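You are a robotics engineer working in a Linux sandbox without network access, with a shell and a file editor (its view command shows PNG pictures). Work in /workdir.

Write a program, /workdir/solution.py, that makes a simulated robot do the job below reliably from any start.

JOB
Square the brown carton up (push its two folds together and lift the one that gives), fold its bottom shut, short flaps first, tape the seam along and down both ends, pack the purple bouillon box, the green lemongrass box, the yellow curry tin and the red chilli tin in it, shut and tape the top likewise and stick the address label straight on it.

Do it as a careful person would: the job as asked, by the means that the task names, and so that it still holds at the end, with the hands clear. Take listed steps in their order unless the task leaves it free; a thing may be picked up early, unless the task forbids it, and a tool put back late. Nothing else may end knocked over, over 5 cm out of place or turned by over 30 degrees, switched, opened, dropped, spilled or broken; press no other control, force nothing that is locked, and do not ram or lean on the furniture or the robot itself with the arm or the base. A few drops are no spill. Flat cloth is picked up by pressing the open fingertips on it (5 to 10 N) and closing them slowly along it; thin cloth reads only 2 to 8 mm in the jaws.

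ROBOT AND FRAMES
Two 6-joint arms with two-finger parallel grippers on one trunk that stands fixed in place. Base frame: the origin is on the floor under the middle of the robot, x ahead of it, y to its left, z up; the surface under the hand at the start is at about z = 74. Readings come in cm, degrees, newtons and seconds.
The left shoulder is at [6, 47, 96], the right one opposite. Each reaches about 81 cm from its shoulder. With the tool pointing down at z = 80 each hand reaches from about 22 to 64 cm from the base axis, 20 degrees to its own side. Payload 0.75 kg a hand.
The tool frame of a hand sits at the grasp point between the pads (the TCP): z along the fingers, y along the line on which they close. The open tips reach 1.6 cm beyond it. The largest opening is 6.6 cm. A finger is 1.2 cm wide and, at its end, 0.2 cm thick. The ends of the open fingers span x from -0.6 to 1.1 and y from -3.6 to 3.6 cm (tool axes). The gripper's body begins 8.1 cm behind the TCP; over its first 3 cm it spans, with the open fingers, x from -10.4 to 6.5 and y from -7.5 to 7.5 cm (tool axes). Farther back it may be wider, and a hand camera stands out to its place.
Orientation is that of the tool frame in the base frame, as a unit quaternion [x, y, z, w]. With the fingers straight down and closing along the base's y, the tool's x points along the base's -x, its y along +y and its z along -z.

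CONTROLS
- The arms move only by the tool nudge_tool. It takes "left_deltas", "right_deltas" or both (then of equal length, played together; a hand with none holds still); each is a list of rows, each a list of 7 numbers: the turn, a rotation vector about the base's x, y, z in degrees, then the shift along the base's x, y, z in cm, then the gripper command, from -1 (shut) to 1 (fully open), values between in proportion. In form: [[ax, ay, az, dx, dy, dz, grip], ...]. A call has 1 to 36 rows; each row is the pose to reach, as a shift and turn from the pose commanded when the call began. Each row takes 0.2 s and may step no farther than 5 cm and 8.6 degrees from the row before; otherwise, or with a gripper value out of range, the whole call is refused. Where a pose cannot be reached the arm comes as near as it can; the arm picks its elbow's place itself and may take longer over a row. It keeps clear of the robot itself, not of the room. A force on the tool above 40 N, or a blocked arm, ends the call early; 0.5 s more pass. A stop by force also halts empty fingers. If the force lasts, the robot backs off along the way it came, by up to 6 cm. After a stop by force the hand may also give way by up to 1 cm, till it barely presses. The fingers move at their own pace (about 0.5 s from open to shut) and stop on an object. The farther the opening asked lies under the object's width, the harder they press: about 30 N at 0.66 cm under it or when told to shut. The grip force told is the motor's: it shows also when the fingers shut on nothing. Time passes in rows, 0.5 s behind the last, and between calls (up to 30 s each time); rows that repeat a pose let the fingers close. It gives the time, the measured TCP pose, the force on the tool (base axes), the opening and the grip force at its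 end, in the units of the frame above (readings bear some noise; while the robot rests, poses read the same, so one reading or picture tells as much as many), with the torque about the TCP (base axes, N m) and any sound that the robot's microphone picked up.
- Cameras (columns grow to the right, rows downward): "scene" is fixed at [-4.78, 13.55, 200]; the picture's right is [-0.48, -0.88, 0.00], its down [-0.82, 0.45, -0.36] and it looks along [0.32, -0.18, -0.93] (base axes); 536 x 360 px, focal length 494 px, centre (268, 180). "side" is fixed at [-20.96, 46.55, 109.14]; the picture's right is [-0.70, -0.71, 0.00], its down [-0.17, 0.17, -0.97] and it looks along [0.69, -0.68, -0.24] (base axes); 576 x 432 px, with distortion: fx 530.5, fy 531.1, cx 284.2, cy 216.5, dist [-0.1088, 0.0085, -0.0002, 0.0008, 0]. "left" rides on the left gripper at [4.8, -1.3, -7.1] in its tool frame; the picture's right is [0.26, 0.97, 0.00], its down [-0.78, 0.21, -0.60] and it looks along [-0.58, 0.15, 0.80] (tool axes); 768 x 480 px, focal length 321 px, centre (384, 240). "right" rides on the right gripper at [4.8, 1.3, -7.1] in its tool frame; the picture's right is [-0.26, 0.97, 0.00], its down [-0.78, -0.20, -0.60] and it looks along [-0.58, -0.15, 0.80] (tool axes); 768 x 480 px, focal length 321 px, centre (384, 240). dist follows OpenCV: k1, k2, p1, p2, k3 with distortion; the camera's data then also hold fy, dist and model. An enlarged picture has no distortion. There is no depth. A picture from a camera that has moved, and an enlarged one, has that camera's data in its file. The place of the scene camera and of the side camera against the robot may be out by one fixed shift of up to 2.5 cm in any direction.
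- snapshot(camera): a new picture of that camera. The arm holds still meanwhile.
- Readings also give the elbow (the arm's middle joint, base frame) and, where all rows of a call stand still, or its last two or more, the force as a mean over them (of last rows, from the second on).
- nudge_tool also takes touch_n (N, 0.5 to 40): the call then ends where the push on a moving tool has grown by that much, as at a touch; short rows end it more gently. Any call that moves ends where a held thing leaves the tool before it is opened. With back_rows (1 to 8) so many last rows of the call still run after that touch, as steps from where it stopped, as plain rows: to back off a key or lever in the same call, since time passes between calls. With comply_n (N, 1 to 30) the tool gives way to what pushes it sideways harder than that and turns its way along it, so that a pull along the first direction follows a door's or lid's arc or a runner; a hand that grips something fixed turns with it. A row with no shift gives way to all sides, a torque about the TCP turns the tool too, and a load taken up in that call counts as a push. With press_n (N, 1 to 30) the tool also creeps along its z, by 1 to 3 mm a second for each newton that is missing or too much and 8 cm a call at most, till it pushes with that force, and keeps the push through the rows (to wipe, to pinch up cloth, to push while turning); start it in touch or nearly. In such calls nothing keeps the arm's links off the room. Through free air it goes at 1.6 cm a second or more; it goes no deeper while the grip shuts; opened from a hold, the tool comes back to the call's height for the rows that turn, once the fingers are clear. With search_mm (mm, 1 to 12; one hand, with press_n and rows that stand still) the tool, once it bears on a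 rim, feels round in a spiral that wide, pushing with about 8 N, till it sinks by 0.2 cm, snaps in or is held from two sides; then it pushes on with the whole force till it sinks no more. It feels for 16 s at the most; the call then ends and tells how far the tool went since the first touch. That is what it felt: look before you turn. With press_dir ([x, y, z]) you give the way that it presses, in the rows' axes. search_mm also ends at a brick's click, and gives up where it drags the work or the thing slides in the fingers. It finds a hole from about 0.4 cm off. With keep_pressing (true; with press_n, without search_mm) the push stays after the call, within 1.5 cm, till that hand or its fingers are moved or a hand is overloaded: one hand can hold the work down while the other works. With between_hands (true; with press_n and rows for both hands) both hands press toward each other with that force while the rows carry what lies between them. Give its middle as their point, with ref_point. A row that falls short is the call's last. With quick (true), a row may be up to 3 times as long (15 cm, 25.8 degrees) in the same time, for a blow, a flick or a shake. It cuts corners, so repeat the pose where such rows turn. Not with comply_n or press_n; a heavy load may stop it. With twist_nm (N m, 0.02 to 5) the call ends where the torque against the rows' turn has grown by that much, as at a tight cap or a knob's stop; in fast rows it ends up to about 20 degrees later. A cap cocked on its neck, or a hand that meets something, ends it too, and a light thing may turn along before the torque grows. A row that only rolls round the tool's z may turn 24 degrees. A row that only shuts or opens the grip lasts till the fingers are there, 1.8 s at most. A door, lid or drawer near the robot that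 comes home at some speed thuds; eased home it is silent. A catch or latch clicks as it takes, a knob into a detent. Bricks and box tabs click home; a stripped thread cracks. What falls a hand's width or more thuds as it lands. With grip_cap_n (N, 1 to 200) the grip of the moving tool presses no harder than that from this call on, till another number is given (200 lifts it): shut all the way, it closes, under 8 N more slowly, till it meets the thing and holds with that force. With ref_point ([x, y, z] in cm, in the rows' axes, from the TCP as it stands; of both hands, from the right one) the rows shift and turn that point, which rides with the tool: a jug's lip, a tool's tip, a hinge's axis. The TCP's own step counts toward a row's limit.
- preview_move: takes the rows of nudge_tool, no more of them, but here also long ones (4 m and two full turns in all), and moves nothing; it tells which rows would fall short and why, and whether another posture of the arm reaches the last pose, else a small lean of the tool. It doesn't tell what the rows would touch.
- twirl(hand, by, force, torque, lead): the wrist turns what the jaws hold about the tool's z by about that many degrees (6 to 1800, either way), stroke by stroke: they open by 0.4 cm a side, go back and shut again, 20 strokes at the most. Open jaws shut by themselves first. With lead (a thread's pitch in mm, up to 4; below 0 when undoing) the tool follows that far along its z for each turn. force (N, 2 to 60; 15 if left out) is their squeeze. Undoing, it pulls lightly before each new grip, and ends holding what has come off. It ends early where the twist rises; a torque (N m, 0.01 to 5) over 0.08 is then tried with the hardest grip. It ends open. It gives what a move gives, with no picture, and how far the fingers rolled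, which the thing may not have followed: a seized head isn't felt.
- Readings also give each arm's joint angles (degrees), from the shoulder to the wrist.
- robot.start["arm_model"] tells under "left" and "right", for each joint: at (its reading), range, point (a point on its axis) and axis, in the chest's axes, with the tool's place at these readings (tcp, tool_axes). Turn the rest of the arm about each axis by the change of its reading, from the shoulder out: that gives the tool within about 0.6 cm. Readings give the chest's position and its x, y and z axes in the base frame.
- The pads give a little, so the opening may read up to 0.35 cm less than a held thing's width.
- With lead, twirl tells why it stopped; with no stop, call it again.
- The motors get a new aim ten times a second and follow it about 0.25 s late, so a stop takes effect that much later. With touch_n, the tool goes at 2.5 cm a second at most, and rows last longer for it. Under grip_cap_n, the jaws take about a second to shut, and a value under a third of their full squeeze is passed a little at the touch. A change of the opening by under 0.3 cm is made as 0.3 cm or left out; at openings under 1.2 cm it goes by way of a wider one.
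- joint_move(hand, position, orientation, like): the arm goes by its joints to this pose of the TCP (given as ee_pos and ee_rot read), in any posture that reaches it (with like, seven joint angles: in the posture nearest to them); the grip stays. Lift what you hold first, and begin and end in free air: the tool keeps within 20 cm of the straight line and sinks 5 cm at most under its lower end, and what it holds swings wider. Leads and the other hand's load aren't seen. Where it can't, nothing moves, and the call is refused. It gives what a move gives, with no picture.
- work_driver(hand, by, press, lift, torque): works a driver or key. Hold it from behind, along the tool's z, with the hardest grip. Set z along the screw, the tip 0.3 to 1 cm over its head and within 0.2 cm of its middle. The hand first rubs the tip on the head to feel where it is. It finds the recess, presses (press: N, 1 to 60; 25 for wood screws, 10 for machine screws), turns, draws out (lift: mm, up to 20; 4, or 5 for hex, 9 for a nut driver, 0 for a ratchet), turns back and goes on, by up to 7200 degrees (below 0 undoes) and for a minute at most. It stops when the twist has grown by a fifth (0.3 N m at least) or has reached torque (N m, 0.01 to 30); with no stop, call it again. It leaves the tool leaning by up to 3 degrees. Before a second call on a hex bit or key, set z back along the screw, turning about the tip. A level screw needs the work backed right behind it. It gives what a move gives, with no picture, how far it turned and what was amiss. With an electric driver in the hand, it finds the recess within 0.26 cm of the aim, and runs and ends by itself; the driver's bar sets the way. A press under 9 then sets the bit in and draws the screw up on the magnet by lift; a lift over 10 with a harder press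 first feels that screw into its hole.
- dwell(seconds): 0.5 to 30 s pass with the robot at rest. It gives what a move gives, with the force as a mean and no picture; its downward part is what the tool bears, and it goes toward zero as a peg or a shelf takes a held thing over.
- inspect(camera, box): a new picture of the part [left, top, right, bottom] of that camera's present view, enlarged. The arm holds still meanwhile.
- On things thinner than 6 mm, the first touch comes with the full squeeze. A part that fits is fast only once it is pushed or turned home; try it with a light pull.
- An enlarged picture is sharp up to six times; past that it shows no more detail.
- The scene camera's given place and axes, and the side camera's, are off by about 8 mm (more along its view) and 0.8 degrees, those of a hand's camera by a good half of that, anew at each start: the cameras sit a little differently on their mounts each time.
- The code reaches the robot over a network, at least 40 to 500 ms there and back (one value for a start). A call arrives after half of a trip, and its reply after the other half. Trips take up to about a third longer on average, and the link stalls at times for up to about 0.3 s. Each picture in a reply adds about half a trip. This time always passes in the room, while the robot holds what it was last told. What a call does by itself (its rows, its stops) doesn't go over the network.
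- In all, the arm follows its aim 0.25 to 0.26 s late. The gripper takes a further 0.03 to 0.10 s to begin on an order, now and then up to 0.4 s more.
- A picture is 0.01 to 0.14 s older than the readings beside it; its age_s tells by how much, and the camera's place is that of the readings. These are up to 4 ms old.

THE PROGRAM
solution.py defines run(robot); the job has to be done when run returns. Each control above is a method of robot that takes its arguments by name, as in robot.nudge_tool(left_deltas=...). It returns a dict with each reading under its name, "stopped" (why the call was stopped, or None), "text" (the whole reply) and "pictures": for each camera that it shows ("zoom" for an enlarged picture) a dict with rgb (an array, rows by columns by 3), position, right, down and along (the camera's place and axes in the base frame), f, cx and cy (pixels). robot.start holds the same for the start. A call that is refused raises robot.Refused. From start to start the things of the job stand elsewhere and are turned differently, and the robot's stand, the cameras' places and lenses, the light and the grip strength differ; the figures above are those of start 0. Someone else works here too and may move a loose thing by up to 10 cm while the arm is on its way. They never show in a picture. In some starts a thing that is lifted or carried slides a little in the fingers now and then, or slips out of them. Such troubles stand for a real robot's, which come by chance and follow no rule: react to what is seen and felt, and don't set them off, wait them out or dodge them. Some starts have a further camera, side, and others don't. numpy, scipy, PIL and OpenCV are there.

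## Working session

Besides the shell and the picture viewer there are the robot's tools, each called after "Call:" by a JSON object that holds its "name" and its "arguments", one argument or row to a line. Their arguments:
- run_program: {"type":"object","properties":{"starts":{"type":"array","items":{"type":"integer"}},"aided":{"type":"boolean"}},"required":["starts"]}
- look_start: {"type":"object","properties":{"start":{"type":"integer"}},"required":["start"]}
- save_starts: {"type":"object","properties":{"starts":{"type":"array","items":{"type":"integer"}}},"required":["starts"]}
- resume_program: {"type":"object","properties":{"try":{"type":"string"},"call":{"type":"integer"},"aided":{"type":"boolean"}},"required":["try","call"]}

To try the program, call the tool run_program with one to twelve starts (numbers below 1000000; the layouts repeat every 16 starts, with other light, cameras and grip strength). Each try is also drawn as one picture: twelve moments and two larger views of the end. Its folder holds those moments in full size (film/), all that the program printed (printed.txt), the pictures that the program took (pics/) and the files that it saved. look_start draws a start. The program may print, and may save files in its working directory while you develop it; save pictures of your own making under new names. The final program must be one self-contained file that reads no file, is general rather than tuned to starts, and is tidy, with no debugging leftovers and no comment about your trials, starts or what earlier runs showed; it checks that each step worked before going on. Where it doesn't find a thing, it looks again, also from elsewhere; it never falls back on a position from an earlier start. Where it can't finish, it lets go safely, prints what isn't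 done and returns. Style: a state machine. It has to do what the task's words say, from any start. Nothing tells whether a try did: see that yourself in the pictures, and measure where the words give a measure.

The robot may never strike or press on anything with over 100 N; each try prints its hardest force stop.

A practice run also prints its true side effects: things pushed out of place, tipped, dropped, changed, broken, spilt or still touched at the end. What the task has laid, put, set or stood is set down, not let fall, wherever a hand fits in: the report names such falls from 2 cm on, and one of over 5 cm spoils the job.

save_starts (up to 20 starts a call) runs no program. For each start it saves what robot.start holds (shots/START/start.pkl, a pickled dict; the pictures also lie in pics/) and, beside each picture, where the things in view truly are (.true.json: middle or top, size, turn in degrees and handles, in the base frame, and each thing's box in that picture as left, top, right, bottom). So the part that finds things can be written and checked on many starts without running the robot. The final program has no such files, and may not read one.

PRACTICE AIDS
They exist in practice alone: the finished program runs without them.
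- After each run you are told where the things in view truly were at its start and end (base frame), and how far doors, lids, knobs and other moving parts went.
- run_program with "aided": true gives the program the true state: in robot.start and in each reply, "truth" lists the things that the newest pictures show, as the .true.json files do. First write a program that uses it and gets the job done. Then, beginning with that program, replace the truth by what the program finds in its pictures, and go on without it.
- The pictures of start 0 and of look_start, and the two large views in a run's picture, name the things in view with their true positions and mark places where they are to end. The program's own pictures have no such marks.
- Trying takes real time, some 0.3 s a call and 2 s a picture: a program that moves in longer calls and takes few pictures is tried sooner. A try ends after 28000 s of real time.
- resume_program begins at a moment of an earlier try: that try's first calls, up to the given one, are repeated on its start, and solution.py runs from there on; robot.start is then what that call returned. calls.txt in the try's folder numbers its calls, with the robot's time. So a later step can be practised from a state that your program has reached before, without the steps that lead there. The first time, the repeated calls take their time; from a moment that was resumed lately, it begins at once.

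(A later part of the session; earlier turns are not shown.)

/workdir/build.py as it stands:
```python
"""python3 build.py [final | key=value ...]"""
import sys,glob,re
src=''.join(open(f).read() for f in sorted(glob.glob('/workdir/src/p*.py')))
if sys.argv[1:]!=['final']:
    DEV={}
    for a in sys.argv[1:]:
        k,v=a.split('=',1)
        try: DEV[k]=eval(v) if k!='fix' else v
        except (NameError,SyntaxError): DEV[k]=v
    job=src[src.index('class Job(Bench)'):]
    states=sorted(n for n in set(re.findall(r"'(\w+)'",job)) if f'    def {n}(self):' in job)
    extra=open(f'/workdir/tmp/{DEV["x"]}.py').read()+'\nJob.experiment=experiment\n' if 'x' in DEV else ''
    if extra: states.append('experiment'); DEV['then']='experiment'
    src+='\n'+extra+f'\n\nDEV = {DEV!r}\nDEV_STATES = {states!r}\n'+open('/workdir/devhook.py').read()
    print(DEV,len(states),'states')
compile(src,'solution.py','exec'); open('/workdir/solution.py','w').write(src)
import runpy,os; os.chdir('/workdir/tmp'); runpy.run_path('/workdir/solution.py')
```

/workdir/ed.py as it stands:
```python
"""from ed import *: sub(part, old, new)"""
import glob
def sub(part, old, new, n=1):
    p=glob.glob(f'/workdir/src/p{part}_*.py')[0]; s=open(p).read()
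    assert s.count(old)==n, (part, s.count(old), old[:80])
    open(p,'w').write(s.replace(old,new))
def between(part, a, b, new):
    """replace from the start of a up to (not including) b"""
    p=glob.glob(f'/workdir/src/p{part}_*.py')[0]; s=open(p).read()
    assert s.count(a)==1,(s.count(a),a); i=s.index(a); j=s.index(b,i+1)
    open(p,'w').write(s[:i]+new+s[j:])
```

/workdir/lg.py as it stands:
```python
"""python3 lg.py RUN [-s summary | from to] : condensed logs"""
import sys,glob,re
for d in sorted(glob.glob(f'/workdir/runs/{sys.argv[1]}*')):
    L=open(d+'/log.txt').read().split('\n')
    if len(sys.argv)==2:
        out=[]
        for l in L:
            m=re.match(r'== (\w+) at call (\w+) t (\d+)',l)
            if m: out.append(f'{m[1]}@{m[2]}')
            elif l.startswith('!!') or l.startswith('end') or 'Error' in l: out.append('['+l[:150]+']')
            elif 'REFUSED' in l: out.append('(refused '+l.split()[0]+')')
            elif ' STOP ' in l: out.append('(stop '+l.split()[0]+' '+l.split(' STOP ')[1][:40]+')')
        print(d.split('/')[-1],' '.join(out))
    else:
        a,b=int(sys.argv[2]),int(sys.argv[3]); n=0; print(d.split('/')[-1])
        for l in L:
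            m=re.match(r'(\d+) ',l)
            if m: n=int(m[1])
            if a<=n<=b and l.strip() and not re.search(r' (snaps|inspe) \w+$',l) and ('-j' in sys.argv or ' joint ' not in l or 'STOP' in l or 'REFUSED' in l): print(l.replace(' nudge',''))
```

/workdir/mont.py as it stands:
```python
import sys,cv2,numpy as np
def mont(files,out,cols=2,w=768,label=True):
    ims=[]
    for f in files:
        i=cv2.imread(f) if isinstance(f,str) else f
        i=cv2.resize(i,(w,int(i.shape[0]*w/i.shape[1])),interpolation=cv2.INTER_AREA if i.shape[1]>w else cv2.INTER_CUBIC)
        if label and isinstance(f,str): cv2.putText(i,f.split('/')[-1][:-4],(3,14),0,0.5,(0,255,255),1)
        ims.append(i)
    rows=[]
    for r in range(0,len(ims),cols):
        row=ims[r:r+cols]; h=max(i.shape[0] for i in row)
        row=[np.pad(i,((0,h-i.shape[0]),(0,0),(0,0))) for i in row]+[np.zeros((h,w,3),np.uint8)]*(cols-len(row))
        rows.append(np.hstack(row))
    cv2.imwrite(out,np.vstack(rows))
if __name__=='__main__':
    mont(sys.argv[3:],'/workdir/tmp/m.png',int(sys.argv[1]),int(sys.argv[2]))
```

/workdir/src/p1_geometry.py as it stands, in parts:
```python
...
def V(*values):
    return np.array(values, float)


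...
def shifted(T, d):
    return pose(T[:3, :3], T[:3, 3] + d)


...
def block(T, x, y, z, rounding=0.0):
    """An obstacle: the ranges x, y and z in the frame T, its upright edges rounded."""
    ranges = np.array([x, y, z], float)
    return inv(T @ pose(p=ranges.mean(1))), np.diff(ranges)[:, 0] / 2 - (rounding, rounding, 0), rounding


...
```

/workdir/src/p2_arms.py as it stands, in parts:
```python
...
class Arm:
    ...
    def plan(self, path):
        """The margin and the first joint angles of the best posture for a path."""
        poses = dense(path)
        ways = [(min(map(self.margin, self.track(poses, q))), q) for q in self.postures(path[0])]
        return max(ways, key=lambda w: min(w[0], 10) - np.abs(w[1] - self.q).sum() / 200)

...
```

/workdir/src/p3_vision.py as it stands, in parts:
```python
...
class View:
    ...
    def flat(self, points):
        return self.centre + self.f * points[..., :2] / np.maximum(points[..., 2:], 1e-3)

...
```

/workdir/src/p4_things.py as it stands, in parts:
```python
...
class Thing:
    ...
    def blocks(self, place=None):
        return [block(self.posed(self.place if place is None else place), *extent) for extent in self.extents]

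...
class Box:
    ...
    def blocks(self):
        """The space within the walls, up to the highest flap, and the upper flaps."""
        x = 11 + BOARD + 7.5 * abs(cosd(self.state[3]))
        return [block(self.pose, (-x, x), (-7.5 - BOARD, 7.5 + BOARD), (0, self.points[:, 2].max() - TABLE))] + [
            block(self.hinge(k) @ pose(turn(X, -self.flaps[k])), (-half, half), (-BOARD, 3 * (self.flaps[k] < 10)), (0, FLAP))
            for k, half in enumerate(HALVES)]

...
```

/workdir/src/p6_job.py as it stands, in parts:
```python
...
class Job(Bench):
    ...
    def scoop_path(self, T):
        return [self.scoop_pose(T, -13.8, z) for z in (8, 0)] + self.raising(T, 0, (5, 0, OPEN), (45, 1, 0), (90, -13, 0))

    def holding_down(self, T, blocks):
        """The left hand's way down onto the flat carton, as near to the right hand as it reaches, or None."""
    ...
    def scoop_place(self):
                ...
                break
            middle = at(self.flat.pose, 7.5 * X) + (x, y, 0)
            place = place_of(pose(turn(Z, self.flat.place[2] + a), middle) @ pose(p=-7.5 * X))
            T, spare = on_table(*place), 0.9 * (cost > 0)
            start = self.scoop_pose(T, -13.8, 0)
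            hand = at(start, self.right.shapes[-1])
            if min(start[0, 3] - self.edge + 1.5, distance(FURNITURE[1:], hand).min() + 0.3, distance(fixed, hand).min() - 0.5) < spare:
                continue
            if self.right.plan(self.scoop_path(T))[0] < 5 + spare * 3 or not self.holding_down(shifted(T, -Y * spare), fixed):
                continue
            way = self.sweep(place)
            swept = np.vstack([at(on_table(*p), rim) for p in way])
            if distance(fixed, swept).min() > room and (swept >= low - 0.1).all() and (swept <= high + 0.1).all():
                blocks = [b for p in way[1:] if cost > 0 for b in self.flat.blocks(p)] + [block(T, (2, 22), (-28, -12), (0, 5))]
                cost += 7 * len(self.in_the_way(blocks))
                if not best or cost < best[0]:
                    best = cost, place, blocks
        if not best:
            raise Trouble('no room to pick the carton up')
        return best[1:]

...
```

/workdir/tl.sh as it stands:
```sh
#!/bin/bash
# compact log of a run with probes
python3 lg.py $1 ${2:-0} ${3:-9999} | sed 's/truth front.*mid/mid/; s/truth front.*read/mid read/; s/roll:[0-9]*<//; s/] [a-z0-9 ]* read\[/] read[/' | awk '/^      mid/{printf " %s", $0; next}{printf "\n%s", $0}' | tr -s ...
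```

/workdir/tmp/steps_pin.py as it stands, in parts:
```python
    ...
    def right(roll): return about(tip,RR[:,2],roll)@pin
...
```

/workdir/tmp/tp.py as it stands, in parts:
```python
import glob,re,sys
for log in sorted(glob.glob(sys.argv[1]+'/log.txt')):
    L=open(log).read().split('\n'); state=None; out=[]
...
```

```bash
cd /workdir && python3 - <<'EOF'
from ed import *
sub(6,'''            if self.right.plan(self.scoop_path(T))[0] < 5 + spare * 3 or not self.holding_down(shifted(T, -Y * spare), fixed):
                continue
''','''            hold = self.right.plan(self.scoop_path(T))[0] > 5 + spare * 3 and self.holding_down(shifted(T, V(1, -1, 0) * (0.4 + 0.6 * spare)), fixed)
            if not hold:
                continue
''')
sub(6,'''                blocks = [b for p in way[1:] if cost > 0 for b in self.flat.blocks(p)] + [block(T, (2, 22), (-28, -12), (0, 5))]
''','''                blocks = [b for p in way[1:] if cost > 0 for b in self.flat.blocks(p)]
                blocks += [block(T, (2, 22), (-28, -12), (0, 5)), block(hold[1], (-3, 8), (-4, 4), (-12, -6))]
''')
EOF
grep -H 'STOP.*held thing' runs/09[3-9]*/log.txt runs/10*/log.txt | sed 's/runs\///; s/\/log.txt//' | awk '{print $1,$2,$3,$5,$6,$7,$8}' | cut -c1-130; echo; ls -d runs/09[3-9]* runs/10[0-5]* | tr '\n' ' '; cd runs/105_start61; python3 ../../mont.py 2 800 f48*_trouble_scene.jpg f48*trouble_right.jpg $(ls pics/*scene.png | tail -1) $(ls pics/*right.png | tail -2| head -1)
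```

```text
093_start38:169 229s short_flaps:1536 L28 tip[31.6 -9.1 86.9]
093_start39:114 138s take:1145<make_room:1365 L4 tip[42.5 2.7 80.5]
093_start39:290 380s short_flaps:1536 L28 tip[32.3 -8.6 88.2]
093_start39:291 383s short_flaps:1536 L10 tip[32.5 -8.8 89
093_start39:292 385s short_flaps:1536 L10 tip[32.6 -8.6 89.2]
093_start39:316 426s short_flaps:1536 L28 tip[32.7 -9.1 87.7]
093_start39:317 429s short_flaps:1536 L8 tip[33.1 -9.4 88.3]
093_start39:318 431s short_flaps:1536 L8 tip[33.1 -9.2 88.6]
093_start39:389 536s fetch_gun:1632 R36 tip[36.6 -52.5 86.2]
100_start33:210 310s short_flaps:1551 L4 tip[32.1 -8.6 87.7]
100_start33:214 316s short_flaps:1551 L4 tip[32.2 -8.6 87.6]
100_start40:325 524s lay_gun:1743<return_gun:1753 R21 tip[46.2 -36 78.8]
100_start46:524 904s set_down:1164<pack:1865 L0 tip[41.2 17.3 86
100_start47:501 779s short_flaps:1546 R25 tip[48.4 -22.4 79
105_start50:176 238s short_flaps:1577 L4 tip[31.1 -9.1 87.5]
105_start50:732 995s short_flaps:1572 L28 tip[34.2 -7.1 79.7]
105_start51:569 1100s short_flaps:1572 L28 tip[34.8 -7 80.2]
105_start51:570 1102s short_flaps:1572 L8 tip[35 -6.9 80.8]
105_start51:571 1105s short_flaps:1572 L8 tip[35 -7 81.1]
105_start51:574 1110s short_flaps:1577 L4 tip[34.9 -6.9 80.8]
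105_start53:204 300s short_flaps:1572 L28 tip[33.2 -9.5 87.2]
105_start53:211 311s short_flaps:1577 L4 tip[33.5 -9.3 87.8]
105_start56:493 761s take:1171<pack:1901 R4 tip[40 12.3 81.8]
105_start56:563 859s short_flaps:1577 L4 tip[34.7 -7.2 80.2]
105_start59:223 335s short_flaps:1577 L4 tip[31.5 -8.9 87.6]
105_start59:227 342s short_flaps:1577 L4 tip[31.5 -8.8 87.5]
105_start59:504 775s take:1171<pack:1898 L4 tip[52.6 9.7 81.2]
105_start60:546 786s take:1171<pack:1898 L4 tip[42 4.5 80.7]
105_start61:336 580s short_flaps:1577 L4 tip[32.9 -9.8 91.5]
105_start61:485 891s fetch_gun:1677 R36 tip[43.5 -52.5 115.8]
105_start63:171 302s short_flaps:1577 R4 tip[48.1 -20.3 87.8]
105_start63:175 309s short_flaps:1577 R4 tip[48.2 -20.5 87.7]

runs/093_start32 runs/093_start34 runs/093_start35 runs/093_start36 runs/093_start38 runs/093_start39 runs/094_start36 runs/095_start36 runs/096_start36 runs/097_start34 runs/098_start34 runs/099_start34 runs/100_start33 runs/100_start40 runs/100_start41 runs/100_start42 runs/100_start44 runs/100_start45 runs/100_start46 runs/100_start47 runs/101_start33 runs/102_start33 runs/103_start33 runs/104_start33 runs/105_start48 runs/105_start49 runs/105_start50 runs/105_start51 runs/105_start53 runs/105_start55 runs/105_start56 runs/105_start58 runs/105_start59 runs/105_start60 runs/105_start61 runs/105_start63 
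```

View /workdir/tmp/m.png

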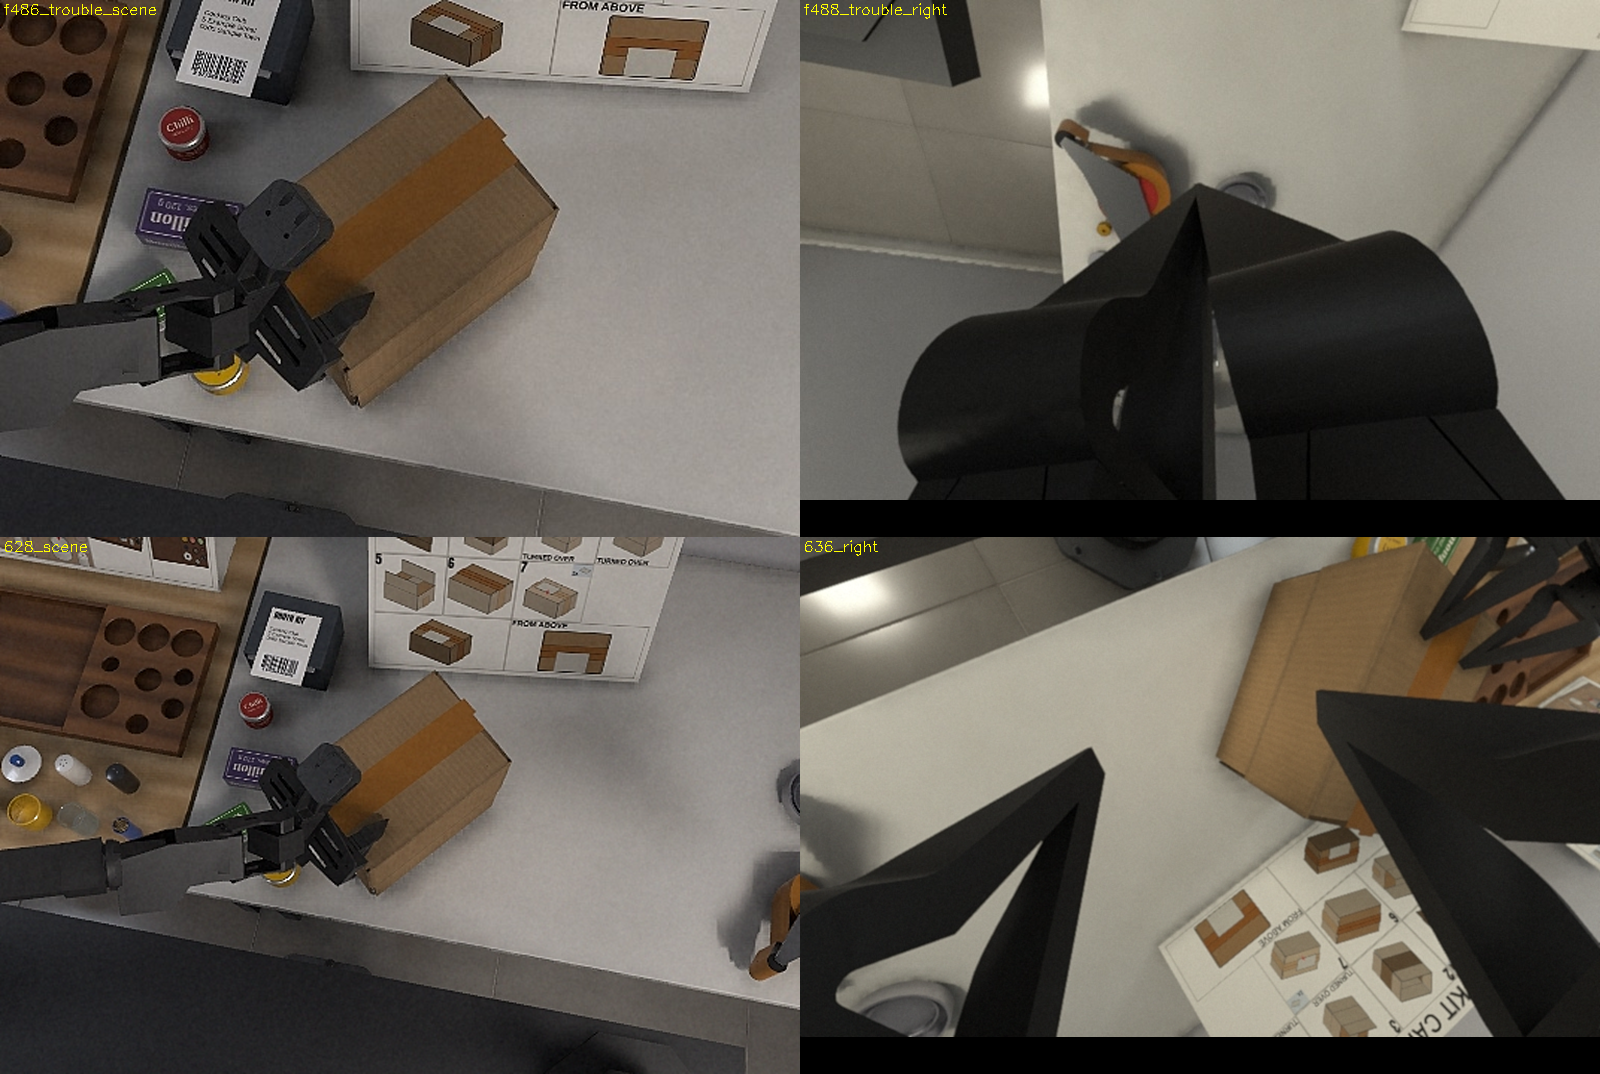

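```bash
cd /workdir && ./tl.sh 105_start61 406 422 230 | cut -c1-230; ./tl.sh 105_start61 446 456 230; ./tl.sh 105_start61 476 486 230; ./tl.sh 093_start39 380 390 200;  ./tl.sh 100_start40 320 327 200
```

```text
105_start61
 fit 408_098 card share 0.89 n 441 x[41.3 -14.4 -42.4 86.9 92.2 86.3 92.8 90. 2.4 -3.3 -1.1 3.5] sd 0.04 mid[42. -14.6 86.6] b90 f90 l93 r96 sq87
== fetch_gun at call 406 t 714 cpu 35
 fit 410_099 red share 0.80 n 109 x[54.3 -58.5 6.4] sd 0.05 | tin [52.9, 10.4, 75.8] -53.0 t0
411 718s fetch_gun:1667 R1 tip[33 -69 104.9] lag[-0 -0.1 -0.1] a0 F[-2 1 -4] w6.59
 fit 413_100 red share 0.94 n 81 x[54.6 -58.7 6.8] sd 0.10 | tin [52.9, 10.4, 75.8] -53.0 t0 | gun [55.0, -58.8, 76.9] 7.0 t0
414 725s fetch_gun:1670 R7 tip[50.5 -61.2 75.5] lag[-0.5 0.1 -0.1] a1 F[-2 1 2] w6.59
415 727s fetch_gun:1671 R2 tip[50.5 -61.1 75.4] lag[-0.5 0 -0 ] a1 F[-3 0 2] w2.19
416 735s fetch_gun:1677 R36 tip[44.1 -50 115.5] lag[-0.2 -0.2 -0.1] a0 F[8 0 -1] w2.19
417 739s fetch_gun:1677 R17 tip[54.2 -28.2 112.9] lag[-0 -0.3 0.2] a1 F[0 0 -0] w2.19
== hang_gun at call 417 t 739 cpu 35
418 742s hang_gun:1686 R7 tip[56.5 -26.2 111.9] lag[0.1 -0.2 0.5] a1 F[-9 -2 -10] w2.19
 fit 420_101 tape share 0.59 n 114 x[0.7 -0.8 0.2 -1.5 -2.4 0.8] sd 0.13 roll [58.1 -29.7 104.1] roller [54. -25.6 93.5] | gun [57.4, -29.0, 107.9] -7.0 t92
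421 745s hang_gun:1695 R4 tip[56.1 -25.4 112.5] lag[0.1 -0.3 0.5] a1 F[-10 -4 -10] w2.19


105_start61
446 808s tape:1763 L6 tip[46.2 -0.7 96 ] lag[-0.2 -0.2 0.4] a0 F[1 -1 -4] w6.57
== return_gun at call 446 t 808 cpu 36
449 821s lay_gun:1776<return_gun:1787 R36 tip[43.8 -50.9 115.7] lag[0 -0.1 -0.3] a1 F[7 0 -0] w2.20
450 827s lay_gun:1776<return_gun:1787 R25 tip[49.9 -61.1 98.3] lag[-0.1 -0 0.1] a0 F[0 -0 -1] w2.20
451 832s lay_gun:1777<return_gun:1787 R22 tip[50 -61.2 75.7] lag[0 0.1 -0.1] a0 F[-8 2 1] w2.19
452 834s lay_gun:1779<return_gun:1787 R2 tip[50.2 -61 75.7] lag[-0.2 -0.1 -0.1] a0 F[-7 2 2] w6.59
453 836s lay_gun:1780<return_gun:1787 R5 tip[50.2 -60.9 86.6] lag[-0.2 -0.2 0 ] a0 F[0 0 -5] w6.59
 fit 456_105 red share 0.90 n 122 x[54.5 -58.7 6.2] sd 0.05 | tin [52.9, 10.4, 75.8] -53.0 t0
== check_tape at call 454 t 839 cpu 37


105_start61
 fit 477_108 card share 0.87 n 445 x[41.6 -13.9 -40.9 86.9 98.3 83.5 91.1 90.2 1.3 -4.6 8.2 3.6] sd 0.04 mid[42.2 -14. 86.6] b90 f90 l93 r96 sq87
== fetch_gun at call 475 t 871 cpu 38
 fit 479_109 red share 0.93 n 126 x[54.5 -58.7 6.3] sd 0.05 | tin [52.9, 10.4, 75.8] -53.0 t0
480 875s fetch_gun:1667 R1 tip[33 -69 105.2] lag[-0.1 -0 -0.4] a1 F[2 -1 -1] w6.59
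 fit 482_110 red share 0.96 n 89 x[54.7 -58.9 6.7] sd 0.07 | tin [52.9, 10.4, 75.8] -53.0 t0 | gun [55.1, -59.0, 76.9] 7.0 t0
483 882s fetch_gun:1670 R7 tip[50.6 -61.3 75.8] lag[-0.5 0 -0.4] a1 F[-1 -1 3] w6.59
484 884s fetch_gun:1671 R2 tip[50.7 -61.3 75.7] lag[-0.5 -0 -0.3] a1 F[-4 0 4] w2.19
485 891s fetch_gun:1677 R36 tip[43.5 -52.5 115.8] lag[0.3 2.4 -0.4] a43 F[6 -1 5] w0.00 | heard: thud STOP stopped in row 31 (right hand): the held thing left the tool; the commanded pose is now the measured one
 fetch_gun:1677 move:327 move:442 play:423


093_start39
 fit 381_095 card share 0.83 n 388 x[41.2 -15. -42. 87.1 92.1 86.8 92.2 90. 6.5 -4.1 2.6 2.2] sd 0.03 mid[41.2 -15.3 86.6] b90 f90 l90 r96 sq87
== fetch_gun at call 379 t 526 cpu 35
 fit 383_096 red share 0.81 n 109 x[41.9 -50.8 -3.9] sd 0.05 | tin [44.3, 13.0, 75.8] 22.0 t0
384 528s fetch_gun:1623 R1 tip[33.2 -69.5 105 ] lag[0.1 -0 0 ] a0 F[3 -2 0] w6.60
 fit 386_097 red share 0.98 n 90 x[42. -51. -3.7] sd 0.10 | tin [44.3, 13.0, 75.8] 22.0 t0 | gun [41.7, -51.1, 76.9] -4.0 t0
387 533s fetch_gun:1626 R7 tip[36.2 -52.4 75.3] lag[0.1 -0 0.1] a0 F[1 0 3] w6.60
388 534s fetch_gun:1627 R2 tip[36.2 -52.4 75.3] lag[0.1 -0 0.1] a0 F[4 1 3] w2.21
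389 536s fetch_gun:1632 R36 tip[36.6 -52.5 86.2] lag[10.2 5.5 28.4] a136 F[2 -0 1] w0.00 STOP stopped in row 4 (right hand): the held thing left the tool; the commanded pose is now the measured one
 fetch_gun:1632 move:327 move:440 play:423


100_start40
320 504s tape:1729 L6 tip[45.8 -1.5 96.5] lag[-0.3 -0.3 -0.1] a0 F[5 -4 -2] w6.59
== return_gun at call 320 t 504 cpu 17
323 516s lay_gun:1742<return_gun:1753 R36 tip[44.9 -35.4 114.5] lag[-0 -0 0.4] a1 F[13 4 4] w2.18
324 519s lay_gun:1742<return_gun:1753 R15 tip[48.4 -35.6 98 ] lag[0.1 0.2 0.4] a1 F[0 0 -2] w2.18
325 524s lay_gun:1743<return_gun:1753 R21 tip[46.2 -36 78.8] lag[-1.6 0.2 -3.2] a4 F[3 -1 1] w0.00 STOP stopped in row 21 (right hand): the held thing left the tool; the commanded pose is now the meas
 return_gun:1753 lay_gun:1743 move:327 move:442 play:423
```

```bash
cd /workdir && grep -H '^!!' runs/093*/log.txt runs/100*/log.txt runs/105*/log.txt | sed 's/runs\///; s/\/log.txt:!!//; s/(the readings.*//; s/; the commanded.*//; s/stopped in row [0-9]* //' | awk '{k=$1; $1=""; a[$0]=a[$0]" "substr(k,10)} END{for(x in a) print x" ::"a[x]}' | sort | cut -c1-190; python3 dry.py 7 2>&1 | tail -12 | cut -c1-220
```

```text
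 Not done: fold its top, tape its top, stick the label on. :: 47
 Not done: pack the goods, fold its top, tape its top, stick the label on. :: 35 44
 Not done: square the carton, fold its bottom, tape its bottom, pack the goods, fold its top, tape its top, stick the label on. :: 45 55
 Not done: tape its bottom, pack the goods, fold its top, tape its top, stick the label on. :: 33
 Not done: tape its top, stick the label on. :: 36 38 48 51
 The carton is packed, taped and labelled. :: 32 39 41 49 53 56 58 59 60 63
 calibrate: the left camera's pictures of the carton do not agree :: 45 45 45 45 45 45
 check_tape: the tape does not cover the seam and both ends :: 34 34 36 36 36 36 36 33 33 33 33 33 33 40 40 42 51 51 51 51 51 51 53 60 60 61
 fetch_gun did not find the tape gun :: 61
 fetch_gun out of the right arm's reach :: 34 40
 fetch_gun: (right hand): the held thing left the tool :: 39 61
 fetch_gun: did not find the tape gun :: 61 61 61
 fetch_gun: out of the right arm's reach :: 34 34 34 34 40 40 40 40
 hang_gun: (right hand): the force on the tool passed its limit at 45 N :: 42
 hang_gun: cannot see how the gun hangs :: 42 48 48 48 48 48 48
 long_flaps: (right hand): the force on the tool passed its limit at 45 N :: 42
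 make_room: (left hand): the force on the tool passed its limit at 40 N :: 32
 make_room: (left hand): the held thing left the tool :: 39
 open_top: the carton does not look as it should :: 38
 pack the yellow curry tin is not where it was :: 46
 pack: (left hand): the held thing left the tool :: 59 60
 pack: (right hand): the arm was blocked (hand on something outside) :: 41
 pack: (right hand): the held thing left the tool :: 56
 pack: a finger has landed on the purple bouillon box :: 46
 pack: a finger has landed on the red chilli tin :: 44 44 44 44 44 44
 pack: did not find the yellow curry tin :: 46 46 46
 pack: no way to get at the purple bouillon box :: 35 35 35 35
 pack: stopped (left hand): the held thing left the tool :: 46
 pack: the arm found no way :: 32
 pack: the purple bouillon box is not where it was :: 35 46
 pack: the yellow curry tin is not where it was :: 46 59 60
 return_gun: (right hand): the held thing left the tool :: 40
 short_flaps a short flap has sprung back :: 42
 short_flaps: (left hand): the force on the tool passed its limit at 40 N :: 47
 short_flaps: (left hand): the held thing left the tool :: 39 39
 short_flaps: (right hand): the force on the tool passed its limit at 46 N :: 50
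 short_flaps: a short flap does not stay down :: 50 50 50 50 59 61
 short_flaps: a short flap has sprung back :: 42 42 42
 short_flaps: the carton does not look as it should :: 47 47 47 47 47
 stand_up: (right hand): the force on the tool passed its limit at 41 N :: 61
 stand_up: no place to hold the carton down :: 55 55 55 55 55 55
 stand_up: the back flap is not between the fingers :: 61
 tape out of the left arm's reach :: 50
 tape: out of the left arm's reach :: 38 38 38 38 50 50
 tape: the blade did not cut the tape :: 38 39 50
 while letting go: lost the red chilli tin :: 56
 while letting go: lost the yellow curry tin :: 39 46 59 60
 while letting go: the gun has slipped from the hand :: 39 61
7 cpu 12 calls 160 sim 383 pics 85 bouiR[27 -8]>[29  2] currL[42  2]>[44  4] drag[  49  -18 -107]>[  49  -15 -107] TROUBLE in hang_gun: cannot see how the gun hangs ['hang_gun:471']
   stand_up:224 hands apart 1 [(1.2, 7)]
   square:266 right margin q2 1 [(-9.7, 7)]
   square:267 right margin q2 1 [(-9.7, 7)]
   long_flaps:410 hands apart 1 [(1.2, 7)]
   long_flaps:413 hands apart 1 [(1.4, 7)]
   fetch_gun:453 right near keepout 1 [(-1.2, 7)]
```

```bash
cd /workdir && grep -n "see_gun" dry.py; sed -n 264,268p src/p6_job.py; sed -i 's/\(see_gun *= *lambda[^:]*: *\)None/\1True/' dry.py; grep -n "see_gun" dry.py; grep "square:" runs/105_start49/log.txt | tail -9 | cut -c1-160
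```

```text
55:    J.eyes.hand=pic; J.eyes.scene=lambda *a: pic(); J.eyes.calibrate=lambda *a: True; J.see_gun=lambda w: None; lib.coverage=lambda *a: 1.0; Box.fit=lambda *a,**k: True; Box.short_flap_angle=lambda *a: 90; Job.check_shut=lambda s: None; lib.LOG=lambda *a: None
        left.move(post(80, 8))
        down = on_table(*self.work) @ pose(p=(-2, 6.8, 0))
        self.hands.move({left: shifted(left.goal, V(-3, 14, 4)), right: held(down)}, cm=1.5, loaded=True)
        right.grip(4)
        right.move(down @ tip_pose(aim(tilt(Y, 20), X), Z * (TUBE + 3)), loaded=True)
55:    J.eyes.hand=pic; J.eyes.scene=lambda *a: pic(); J.eyes.calibrate=lambda *a: True; J.see_gun=lambda w: True; lib.coverage=lambda *a: 1.0; Box.fit=lambda *a,**k: True; Box.short_flap_angle=lambda *a: 90; Job.check_shut=lambda s: None; lib.LOG=lambda *a: None
159 203s square:1480 nudge L8 tip[22.7 -10.3 96.7] lag[0.3 0.1 0.4] a1 F[0 -8 -4] w0.00
160 204s square:1482 nudge L3 tip[19.7 -6.2 97 ] lag[0.4 0.1 0.2] a1 F[1 -6 -5] w0.00
161 207s square:1484 nudge L11 tip[17.3 8.1 101.5] lag[-0.2 -0.2 -0.3] a0 F[0 -5 -2] w0.00 R11 tip[44.1 -8.7 95.8] lag[-0.2 0.7 -0.3] a0 F[-3 -5 4] w0.26
162 208s square:1485 nudge R2 tip[43.8 -8.2 95.5] lag[0.1 0.2 0.1] a0 F[-2 -2 2] w3.96
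163 210s square:1486 nudge R6 tip[43.3 -8.7 101.9] lag[0.2 0.3 0.3] a1 F[9 9 3] w3.96
164 212s park:1031<square:1489 joint L0 tip[46 38.6 109.2] q[13 -26 140 11 -12 -9]
165 214s park:1031<square:1489 joint L0 tip[32.8 68.9 104.7] q[-40 -24 120 2 51 -2]
166 216s park:1031<square:1489 joint R0 tip[32.4 -69.3 104.6] q[-40 -24 120 -0 52 -3]
167 216s see_box:1081<square:1490 inspe scene
```

```bash
cd /workdir && timeout 560 python3 dry.py 2>&1 | cut -c1-200 | tail -50
```

```text
multiprocessing.pool.RemoteTraceback: 
"""
Traceback (most recent call last):
  File "/workdir/dry.py", line 70, in dry
    while state and k<60 and state!=os.environ.get("STOP"): last=state; state=getattr(J,state)(); k+=1
                                                                              ~~~~~~~~~~~~~~~~^^
  File "/workdir/src/p6_job.py", line 481, in hang_gun
    self.see_gun()
    ~~~~~~~~~~~~^^
TypeError: dry.<locals>.<lambda>() missing 1 required positional argument: 'w'
"""

The above exception was the direct cause of the following exception:

Traceback (most recent call last):
  File "/workdir/dry.py", line 77, in <module>
    for n,(line,notes) in zip(ns,Pool(min(8,os.cpu_count())).map(dry,ns,1) if len(ns)>1 else map(dry,ns)):
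                                 ~~~~~~~~~~~~~~~~~~~~~~~~~~~~~~~^^^^^^^^^^
TypeError: dry.<locals>.<lambda>() missing 1 required positional argument: 'w'
```

```bash
cd /workdir && sed -i 's/J.see_gun=lambda w: True/J.see_gun=lambda *w: True/' dry.py && timeout 570 python3 dry.py 2>&1 | cut -c1-200 | tail -60
```

```text
0 cpu 27 calls 495 sim 1169 pics 209 currL[45  2]>[44  8] chilL[36  2]>[36  4] drag[ 40 -17 -94]>[ 46 -17 -90] bouiL[26  4]>[27  3] lemoL[31 15]>[29 12] currL[44  8]>[41 12]
1 cpu 25 calls 470 sim 1117 pics 199 currL[43  3]>[45  4] drag[ 33 -18 -98]>[ 48 -11 -98] lemoL[34 12]>[33 10] currL[45  4]>[37  6] chilL[45 14]>[40 12]
2 cpu 22 calls 458 sim 1098 pics 200 drag[ 42 -13 -96]>[ 48 -13 -96] bouiL[27 12]>[28 10] lemoL[30 23]>[29 12] currL[44 11]>[41 12] chilL[46 20]>[41 12]
3 cpu 31 calls 464 sim 1114 pics 201 chilR[56 -2]>[46  9] drag[ 37  -7 -88]>[ 46  -7 -88] bouiL[46 22]>[30  4] lemoL[32 22]>[28  9] chilL[46  9]>[40  9]
4 cpu 28 calls 462 sim 1105 pics 200 drag[ 38  -7 -80]>[ 44  -7 -80] bouiL[37 16]>[35  9] lemoL[35 27]>[29 12] currL[47 12]>[40 12] chilL[47 22]>[38 14]
5 cpu 55 calls 502 sim 1185 pics 215 chilR[ 57 -12]>[36  3] drag[ 37 -12 -80]>[ 45 -11 -80] lemoL[26 12]>[27  0] bouiL[39 12]>[32 10] lemoL[27  0]>[27  3] currL[43  4]>[41 12] chilL[36  3]>[35  4]
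6 cpu 23 calls 449 sim 1073 pics 200 drag[  38   -5 -102]>[ 47  -6 -94] bouiL[32 18]>[28 12] lemoL[45 26]>[33 10] currL[45 14]>[40 12] chilL[55  8]>[40 12]
7 cpu 32 calls 476 sim 1137 pics 206 bouiR[27 -8]>[29  2] currL[42  2]>[44  4] drag[  49  -18 -107]>[  49  -15 -107] lemoL[26 12]>[27 10] currL[44  4]>[38  6] chilL[44 13]>[41 12]
8 cpu 23 calls 457 sim 1088 pics 191 bouiL[36 14]>[35  9] lemoL[40 24]>[32 10] currL[52 16]>[41 12] chilL[52 27]>[38 14]
9 cpu 55 calls 489 sim 1158 pics 206 bouiL[27 -9]>[28 18] lemoL[29  9]>[28  2] bouiL[28 18]>[28 12] lemoL[28  2]>[28  2] currL[45  7]>[40  9] chilL[37 18]>[35 15]
10 cpu 28 calls 465 sim 1110 pics 199 currL[51  2]>[48  4] drag[ 33 -17 -61]>[ 44 -15 -77] lemoL[30 16]>[28 12] currL[48  4]>[40 12] chilL[40  4]>[37  6]
11 cpu 22 calls 452 sim 1074 pics 200 drag[ 37 -10 -75]>[ 45  -9 -79] bouiL[36  9]>[35  8] lemoL[33 20]>[29 12] currL[52 10]>[41 12] chilL[52 22]>[41 12]
12 cpu 28 calls 464 sim 1117 pics 199 currL[43  3]>[42  4] drag[  45  -17 -100]>[ 47 -15 -96] lemoL[28 15]>[28 12] currL[42  4]>[36  6] chilL[42 13]>[40 12]
13 cpu 60 calls 490 sim 1166 pics 216 bouiL[34 -1]>[47  4] currL[44 -6]>[30  2] drag[ 43 -24 -82]>[ 44 -18 -82] lemoL[33 11]>[48 16] bouiL[47  4]>[38  8] lemoL[48 16]>[38  8] chilL[53 10]>[41 12]
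14 cpu 28 calls 480 sim 1141 pics 207 currL[50  4]>[50  6] drag[  46  -15 -107]>[ 48 -15 -99] bouiL[33 18]>[30 12] lemoL[39  5]>[35  6] currL[50  6]>[41 12] chilL[55 20]>[41 12]
15 cpu 19 calls 446 sim 1072 pics 192 drag[  46   -9 -102]>[ 48 -10 -98] lemoL[35 18]>[33 10] currL[48 11]>[41 12] chilL[48 21]>[41 12]
   stand_up:217 right near keepout 8 [(0.0, 9), (0.1, 12), (0.2, 0)]
   stand_up:219 right near keepout 4 [(0.2, 8), (0.2, 9), (0.3, 0)]
   square:266 right margin q2 16 [(-9.7, 0), (-9.7, 1), (-9.7, 2)]
   square:267 right margin q2 16 [(-9.7, 0), (-9.7, 1), (-9.7, 2)]
   long_flaps:410 hands apart 16 [(1.2, 0), (1.2, 1), (1.2, 2)]
   long_flaps:413 hands apart 16 [(1.4, 0), (1.4, 1), (1.4, 2)]
   fetch_gun:453 right near keepout 7 [(-6.1, 13), (-2.8, 12), (-1.6, 14)]
   lay_gun:581 right near keepout 7 [(-5.9, 13), (-2.8, 12), (-1.6, 14)]
   lay_gun:582 right near keepout 7 [(-4.7, 13), (-1.7, 12), (-1.0, 14)]
   pack:721 shell purple 16 [(-0.0, 2), (-0.0, 4), (-0.0, 5)]
   pack:721 shell green  16 [(0.2, 0), (0.2, 1), (0.2, 2)]
   stick_label:779 hands apart 16 [(0.9, 0), (0.9, 1), (0.9, 2)]
   stick_label:780 hands apart 16 [(1.0, 0), (1.0, 1), (1.0, 2)]
   stand_up:224 hands apart 6 [(1.2, 7), (1.2, 9), (1.4, 15)]
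   lay_gun:578 right margin q5 4 [(2.8, 15), (2.9, 3), (2.9, 4)]
   lay_gun:579 right margin q5 4 [(2.8, 15), (2.9, 3), (2.9, 4)]
   stand_up:216 right near keepout 1 [(0.3, 9)]
   fetch_gun:454 right near keepout 3 [(-4.6, 13), (-1.0, 12), (0.2, 14)]
   fetch_gun:460 right near keepout 2 [(-3.5, 13), (-0.3, 12)]
   lay_gun:579 right near keepout 3 [(-4.4, 13), (-1.0, 12), (0.2, 14)]
```

```bash
cd /workdir && python3 build.py troubles=9
```

```text
{'troubles': 9} 19 states
```

Call:
{"name": "run_program", "arguments": {
  "starts": [64,65,66,67,68,69,70,71,76,77,78,79],
  "aided": true
}}

```text
start 64: the program ran to its end; ended at 1328 s after 853 calls; force stops 0; side effects: none; picture: runs/116_start64/film.png
truly, at the start (base frame, cm): brown carton middle [40.6, -16.9, 74.2], turned -94.0 degrees; purple bouillon box middle [26.2, 4.3, 75.6], turned 63.0 degrees; brown carton inside top [36.1, -16.6, 81.8], turned -94.0 degrees; green lemongrass box middle [30.8, 15.3, 75.7], turned -166.0 degrees; yellow curry tin middle [44.7, 1.9, 75.9], turned -104.0 degrees; red chilli tin middle [35.7, 1.9, 75.8], turned -130.0 degrees; address label middle [54.2, 8.5, 81.5], turned -88.0 degrees; blue toothpick holder middle [26.2, 28.5, 76.9], turned -90.0 degrees; black pepper shaker middle [33.4, 31.5, 76.8], turned -90.0 degrees; brown carton back wall middle [39.4, -31.9, 75.1], turned to 178.0 degrees (shut 90.0, open 0.0); label feeder middle [56.7, 8.6, 77.7], turned -88.0 degrees; brown carton back bottom flap middle [30.5, -31.2, 75.1], turned to 0.0 degrees (shut 90.0, open 0.0); brown carton front bottom flap middle [31.7, -16.2, 74.2], turned to 0.0 degrees (shut 90.0, open 0.0); brown carton left wall middle [40.8, -13.4, 74.8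], turned to 2.0 degrees (shut 90.0, open 0.0); brown carton left bottom flap middle [32.4, -12.8, 74.8], turned to 0.0 degrees (shut 90.0, open 0.0); brown carton back top flap middle [48.2, -32.5, 75.1], turned to 0.0 degrees (shut 90.0, open 0.0)
truly, at the end (base frame, cm): brown carton middle [46.4, -8.8, 79.2], turned -45.0 degrees; purple bouillon box middle [44.4, -12.0, 76.3], turned -54.0 degrees; brown carton inside top [41.0, -14.2, 74.8], turned -45.0 degrees; green lemongrass box middle [39.3, -17.0, 76.4], turned 137.0 degrees; yellow curry tin middle [45.1, -11.5, 79.8], turned -171.0 degrees; red chilli tin middle [38.6, -16.3, 79.9], turned 143.0 degrees; address label middle [43.9, -12.6, 84.5], turned -135.0 degrees; wooden leg middle [36.1, -68.2, 78.0], turned -90.0 degrees; wooden leg middle [36.1, -73.8, 78.0], turned -90.0 degrees; wooden leg middle [36.1, -79.4, 78.0], turned -90.0 degrees; thumb nut middle [29.1, -66.3, 74.6], turned -90.0 degrees; thumb nut middle [29.1, -71.9, 74.6], turned -90.0 degrees; wooden leg middle [36.1, -85.0, 78.0], turned -90.0 degrees; thumb nut middle [29.1, -77.5, 74.6], turned -90.0 degrees; green dip pot middle [26.2, 52.2, 75.8], turned -90.0 degrees; snuffer lid middle [27.1, -85.4, 75.1], turned -90.0 degrees
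truly, parts that move: brown carton back wall turns from 90 (shut) to 0 (open) degrees: 178 at the start, 45 to 178 on the way, 92.5 at the end; brown carton back bottom flap turns from 90 (shut) to 0 (open) degrees: 0 at the start, -27.7 to 90.5 on the way, 90 at the end; brown carton front bottom flap turns from 90 (shut) to 0 (open) degrees: 0 at the start, -1.6 to 90.4 on the way, 90 at the end; brown carton left wall turns from 90 (shut) to 0 (open) degrees: 2 at the start, 2 to 135 on the way, 87.5 at the end; brown carton left bottom flap turns from 90 (shut) to 0 (open) degrees: 0 at the start, 0 to 156.9 on the way, 89.7 at the end; brown carton back top flap turns from 90 (shut) to 0 (open) degrees: 0 at the start, -52.6 to 90.5 on the way, 90.4 at the end; brown carton front top flap turns from 90 (shut) to 0 (open) degrees: 0 at the start, -52.4 to 90.4 on the way, 90.4 at the end; brown carton left top flap turns from 90 (shut) to 0 (open) degrees: 0 at the start, 0 to 153.1 on the way, 90.5 at the end
pack: stopped in row 4 (right hand): the held thing left the tool; the commanded pose is now the measured one
while letting go: lost the purple bouillon box
The carton is packed, taped and labelled.

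start 65: the program ran to its end; ended at 1265 s after 750 calls; force stops 0; side effects: none; picture: runs/116_start65/film.png
truly, at the start (base frame, cm): brown carton middle [32.5, -17.5, 74.2], turned -98.0 degrees; purple bouillon box middle [30.4, 2.6, 75.6], turned 13.0 degrees; brown carton inside top [28.1, -16.9, 81.8], turned -98.0 degrees; green lemongrass box middle [33.7, 12.2, 75.7], turned -3.0 degrees; yellow curry tin middle [43.0, 2.7, 75.9], turned -91.0 degrees; red chilli tin middle [45.0, 14.2, 75.8], turned 139.0 degrees; address label middle [57.8, 9.5, 81.5], turned -85.0 degrees; brown carton back top flap middle [39.3, -33.5, 75.1], turned to 0.0 degrees (shut 90.0, open 0.0); brown carton back wall middle [30.5, -32.3, 75.1], turned to 178.0 degrees (shut 90.0, open 0.0); brown carton front top flap middle [41.3, -18.7, 74.2], turned to 0.0 degrees (shut 90.0, open 0.0); brown carton left top flap middle [41.4, -15.1, 74.8], turned to 0.0 degrees (shut 90.0, open 0.0); brown carton left wall middle [33.0, -14.0, 74.8], turned to 2.0 degrees (shut 90.0, open 0.0); blue toothpick holder middle [26.2, 28.5, 76.9], turned -90.0 degrees; black pepper shaker middle [33.4, 31.5, 76.8], turned -90.0 degrees; brown carton back bottom flap middle [21.7, -31.1, 75.1], turned to 0.0 degrees (shut 90.0, open 0.0); brown carton front bottom flap middle [23.7, -16.2, 74.2], turned to 0.0 degrees (shut 90.0, open 0.0)
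truly, at the end (base frame, cm): brown carton middle [46.6, -7.3, 79.2], turned -42.0 degrees; purple bouillon box middle [44.8, -10.6, 76.3], turned 126.0 degrees; brown carton inside top [41.4, -13.0, 74.8], turned -42.0 degrees; green lemongrass box middle [39.8, -16.5, 76.4], turned -42.0 degrees; yellow curry tin middle [44.7, -11.6, 79.8], turned -93.0 degrees; red chilli tin middle [39.3, -16.4, 79.9], turned 31.0 degrees; address label middle [44.0, -10.9, 84.5], turned -132.0 degrees; wooden leg middle [36.1, -68.2, 78.0], turned -90.0 degrees; wooden leg middle [36.1, -73.8, 78.0], turned -90.0 degrees; wooden leg middle [36.1, -79.4, 78.0], turned -90.0 degrees; thumb nut middle [29.1, -66.3, 74.6], turned -90.0 degrees; thumb nut middle [29.1, -71.9, 74.6], turned -90.0 degrees; wooden leg middle [36.1, -85.0, 78.0], turned -90.0 degrees; thumb nut middle [29.1, -77.5, 74.6], turned -90.0 degrees; green dip pot middle [26.2, 52.2, 75.8], turned -90.0 degrees; steel drip dish middle [49.6, -68.5, 75.0], turned -90.0 degrees
truly, parts that move: brown carton back top flap turns from 90 (shut) to 0 (open) degrees: 0 at the start, -53.7 to 90.5 on the way, 90.3 at the end; brown carton back wall turns from 90 (shut) to 0 (open) degrees: 178 at the start, 45 to 178 on the way, 92.5 at the end; brown carton front top flap turns from 90 (shut) to 0 (open) degrees: 0 at the start, -54.8 to 90.4 on the way, 90.4 at the end; brown carton left top flap turns from 90 (shut) to 0 (open) degrees: 0 at the start, 0 to 153.8 on the way, 91.6 at the end; brown carton left wall turns from 90 (shut) to 0 (open) degrees: 2 at the start, 2 to 135 on the way, 87.5 at the end; brown carton back bottom flap turns from 90 (shut) to 0 (open) degrees: 0 at the start, -26.8 to 90.4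 on the way, 90 at the end; brown carton front bottom flap turns from 90 (shut) to 0 (open) degrees: 0 at the start, -1.4 to 90.3 on the way, 90 at the end; brown carton left bottom flap turns from 90 (shut) to 0 (open) degrees: 0 at the start, 0 to 152.6 on the way, 89.7 at the end
The carton is packed, taped and labelled.

start 66: the program ran to its end; ended at 1250 s after 819 calls; force stops 0; side effects: kit label does not stay where it was left; picture: runs/116_start66/film.png
truly, at the start (base frame, cm): brown carton middle [41.9, -12.9, 74.2], turned -96.0 degrees; purple bouillon box middle [27.1, 11.5, 75.6], turned -2.0 degrees; brown carton inside top [37.4, -12.4, 81.8], turned -96.0 degrees; green lemongrass box middle [29.8, 23.0, 75.7], turned 155.0 degrees; yellow curry tin middle [44.5, 10.6, 75.9], turned -79.0 degrees; red chilli tin middle [46.4, 19.6, 75.8], turned -160.0 degrees; address label middle [55.1, 8.5, 81.5], turned -84.0 degrees; brown carton left bottom flap middle [33.8, -8.4, 74.8], turned to 0.0 degrees (shut 90.0, open 0.0); brown carton front bottom flap middle [33.0, -11.9, 74.2], turned to 0.0 degrees (shut 90.0, open 0.0); brown carton left wall middle [42.3, -9.4, 74.8], turned to 2.0 degrees (shut 90.0, open 0.0); black pepper shaker middle [33.4, 36.5, 76.8], turned -90.0 degrees; blue toothpick holder middle [26.2, 33.5, 76.9], turned -90.0 degrees; brown carton back bottom flap middle [31.4, -26.8, 75.1], turned to 0.0 degrees (shut 90.0, open 0.0); brown carton left top flap middle [50.7, -10.3, 74.8], turned to 0.0 degrees (shut 90.0, open 0.0); label feeder middle [57.6, 8.7, 77.7], turned -84.0 degrees; brown carton front top flap middle [50.7, -13.8, 74.2], turned to 0.0 degrees (shut 90.0, open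 0.0)
truly, at the end (base frame, cm): brown carton middle [47.4, -8.0, 79.2], turned -44.0 degrees; purple bouillon box middle [45.2, -10.6, 76.3], turned -36.0 degrees; brown carton inside top [42.1, -13.6, 74.8], turned -44.0 degrees; green lemongrass box middle [40.0, -16.4, 76.4], turned -44.0 degrees; yellow curry tin middle [44.9, -11.2, 79.8], turned -143.0 degrees; red chilli tin middle [40.3, -16.4, 79.9], turned -74.0 degrees; address label middle [31.5, 72.2, 101.1], turned -87.0 degrees; wooden leg middle [36.1, -68.8, 78.0], turned -90.0 degrees; wooden leg middle [36.1, -63.2, 78.0], turned -90.0 degrees; wooden leg middle [36.1, -80.0, 78.0], turned -90.0 degrees; thumb nut middle [29.1, -66.9, 74.6], turned -90.0 degrees; thumb nut middle [29.1, -72.5, 74.6], turned -90.0 degrees; thumb nut middle [29.1, -61.3, 74.6], turned -90.0 degrees; green dip pot middle [26.2, 57.2, 75.8], turned -90.0 degrees; broth cup lid middle [33.4, 53.0, 75.4], turned -90.0 degrees; thumb nut middle [35.6, -85.7, 74.6], turned -90.0 degrees
truly, parts that move: brown carton left bottom flap turns from 90 (shut) to 0 (open) degrees: 0 at the start, 0 to 161.8 on the way, 89.7 at the end; brown carton front bottom flap turns from 90 (shut) to 0 (open) degrees: 0 at the start, -2.4 to 90.5 on the way, 90 at the end; brown carton left wall turns from 90 (shut) to 0 (open) degrees: 2 at the start, 2 to 135 on the way, 87.5 at the end; brown carton back bottom flap turns from 90 (shut) to 0 (open) degrees: 0 at the start, -29.7 to 90.4 on the way, 90 at the end; brown carton left top flap turns from 90 (shut) to 0 (open) degrees: 0 at the start, 0 to 153.6 on the way, 91.4 at the end; brown carton front top flap turns from 90 (shut) to 0 (open) degrees: 0 at the start, -53.2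 to 90.4 on the way, 90.4 at the end; brown carton back wall turns from 90 (shut) to 0 (open) degrees: 178 at the start, 45 to 178 on the way, 92.5 at the end; brown carton right bottom flap turns from 90 (shut) to 0 (open) degrees: -0 at the start, -0.4 to 156 on the way, 89.7 at the end
stick_label: the arm found no way
stick_label: did not find the address label
stick_label: did not find the address label
stick_label: did not find the address label
stick_label: did not find the address label
stick_label: did not find the address label
Not done: stick the label on.

start 67: the program ran to its end; ended at 1203 s after 901 calls; force stops 0; side effects: none; picture: runs/116_start67/film.png
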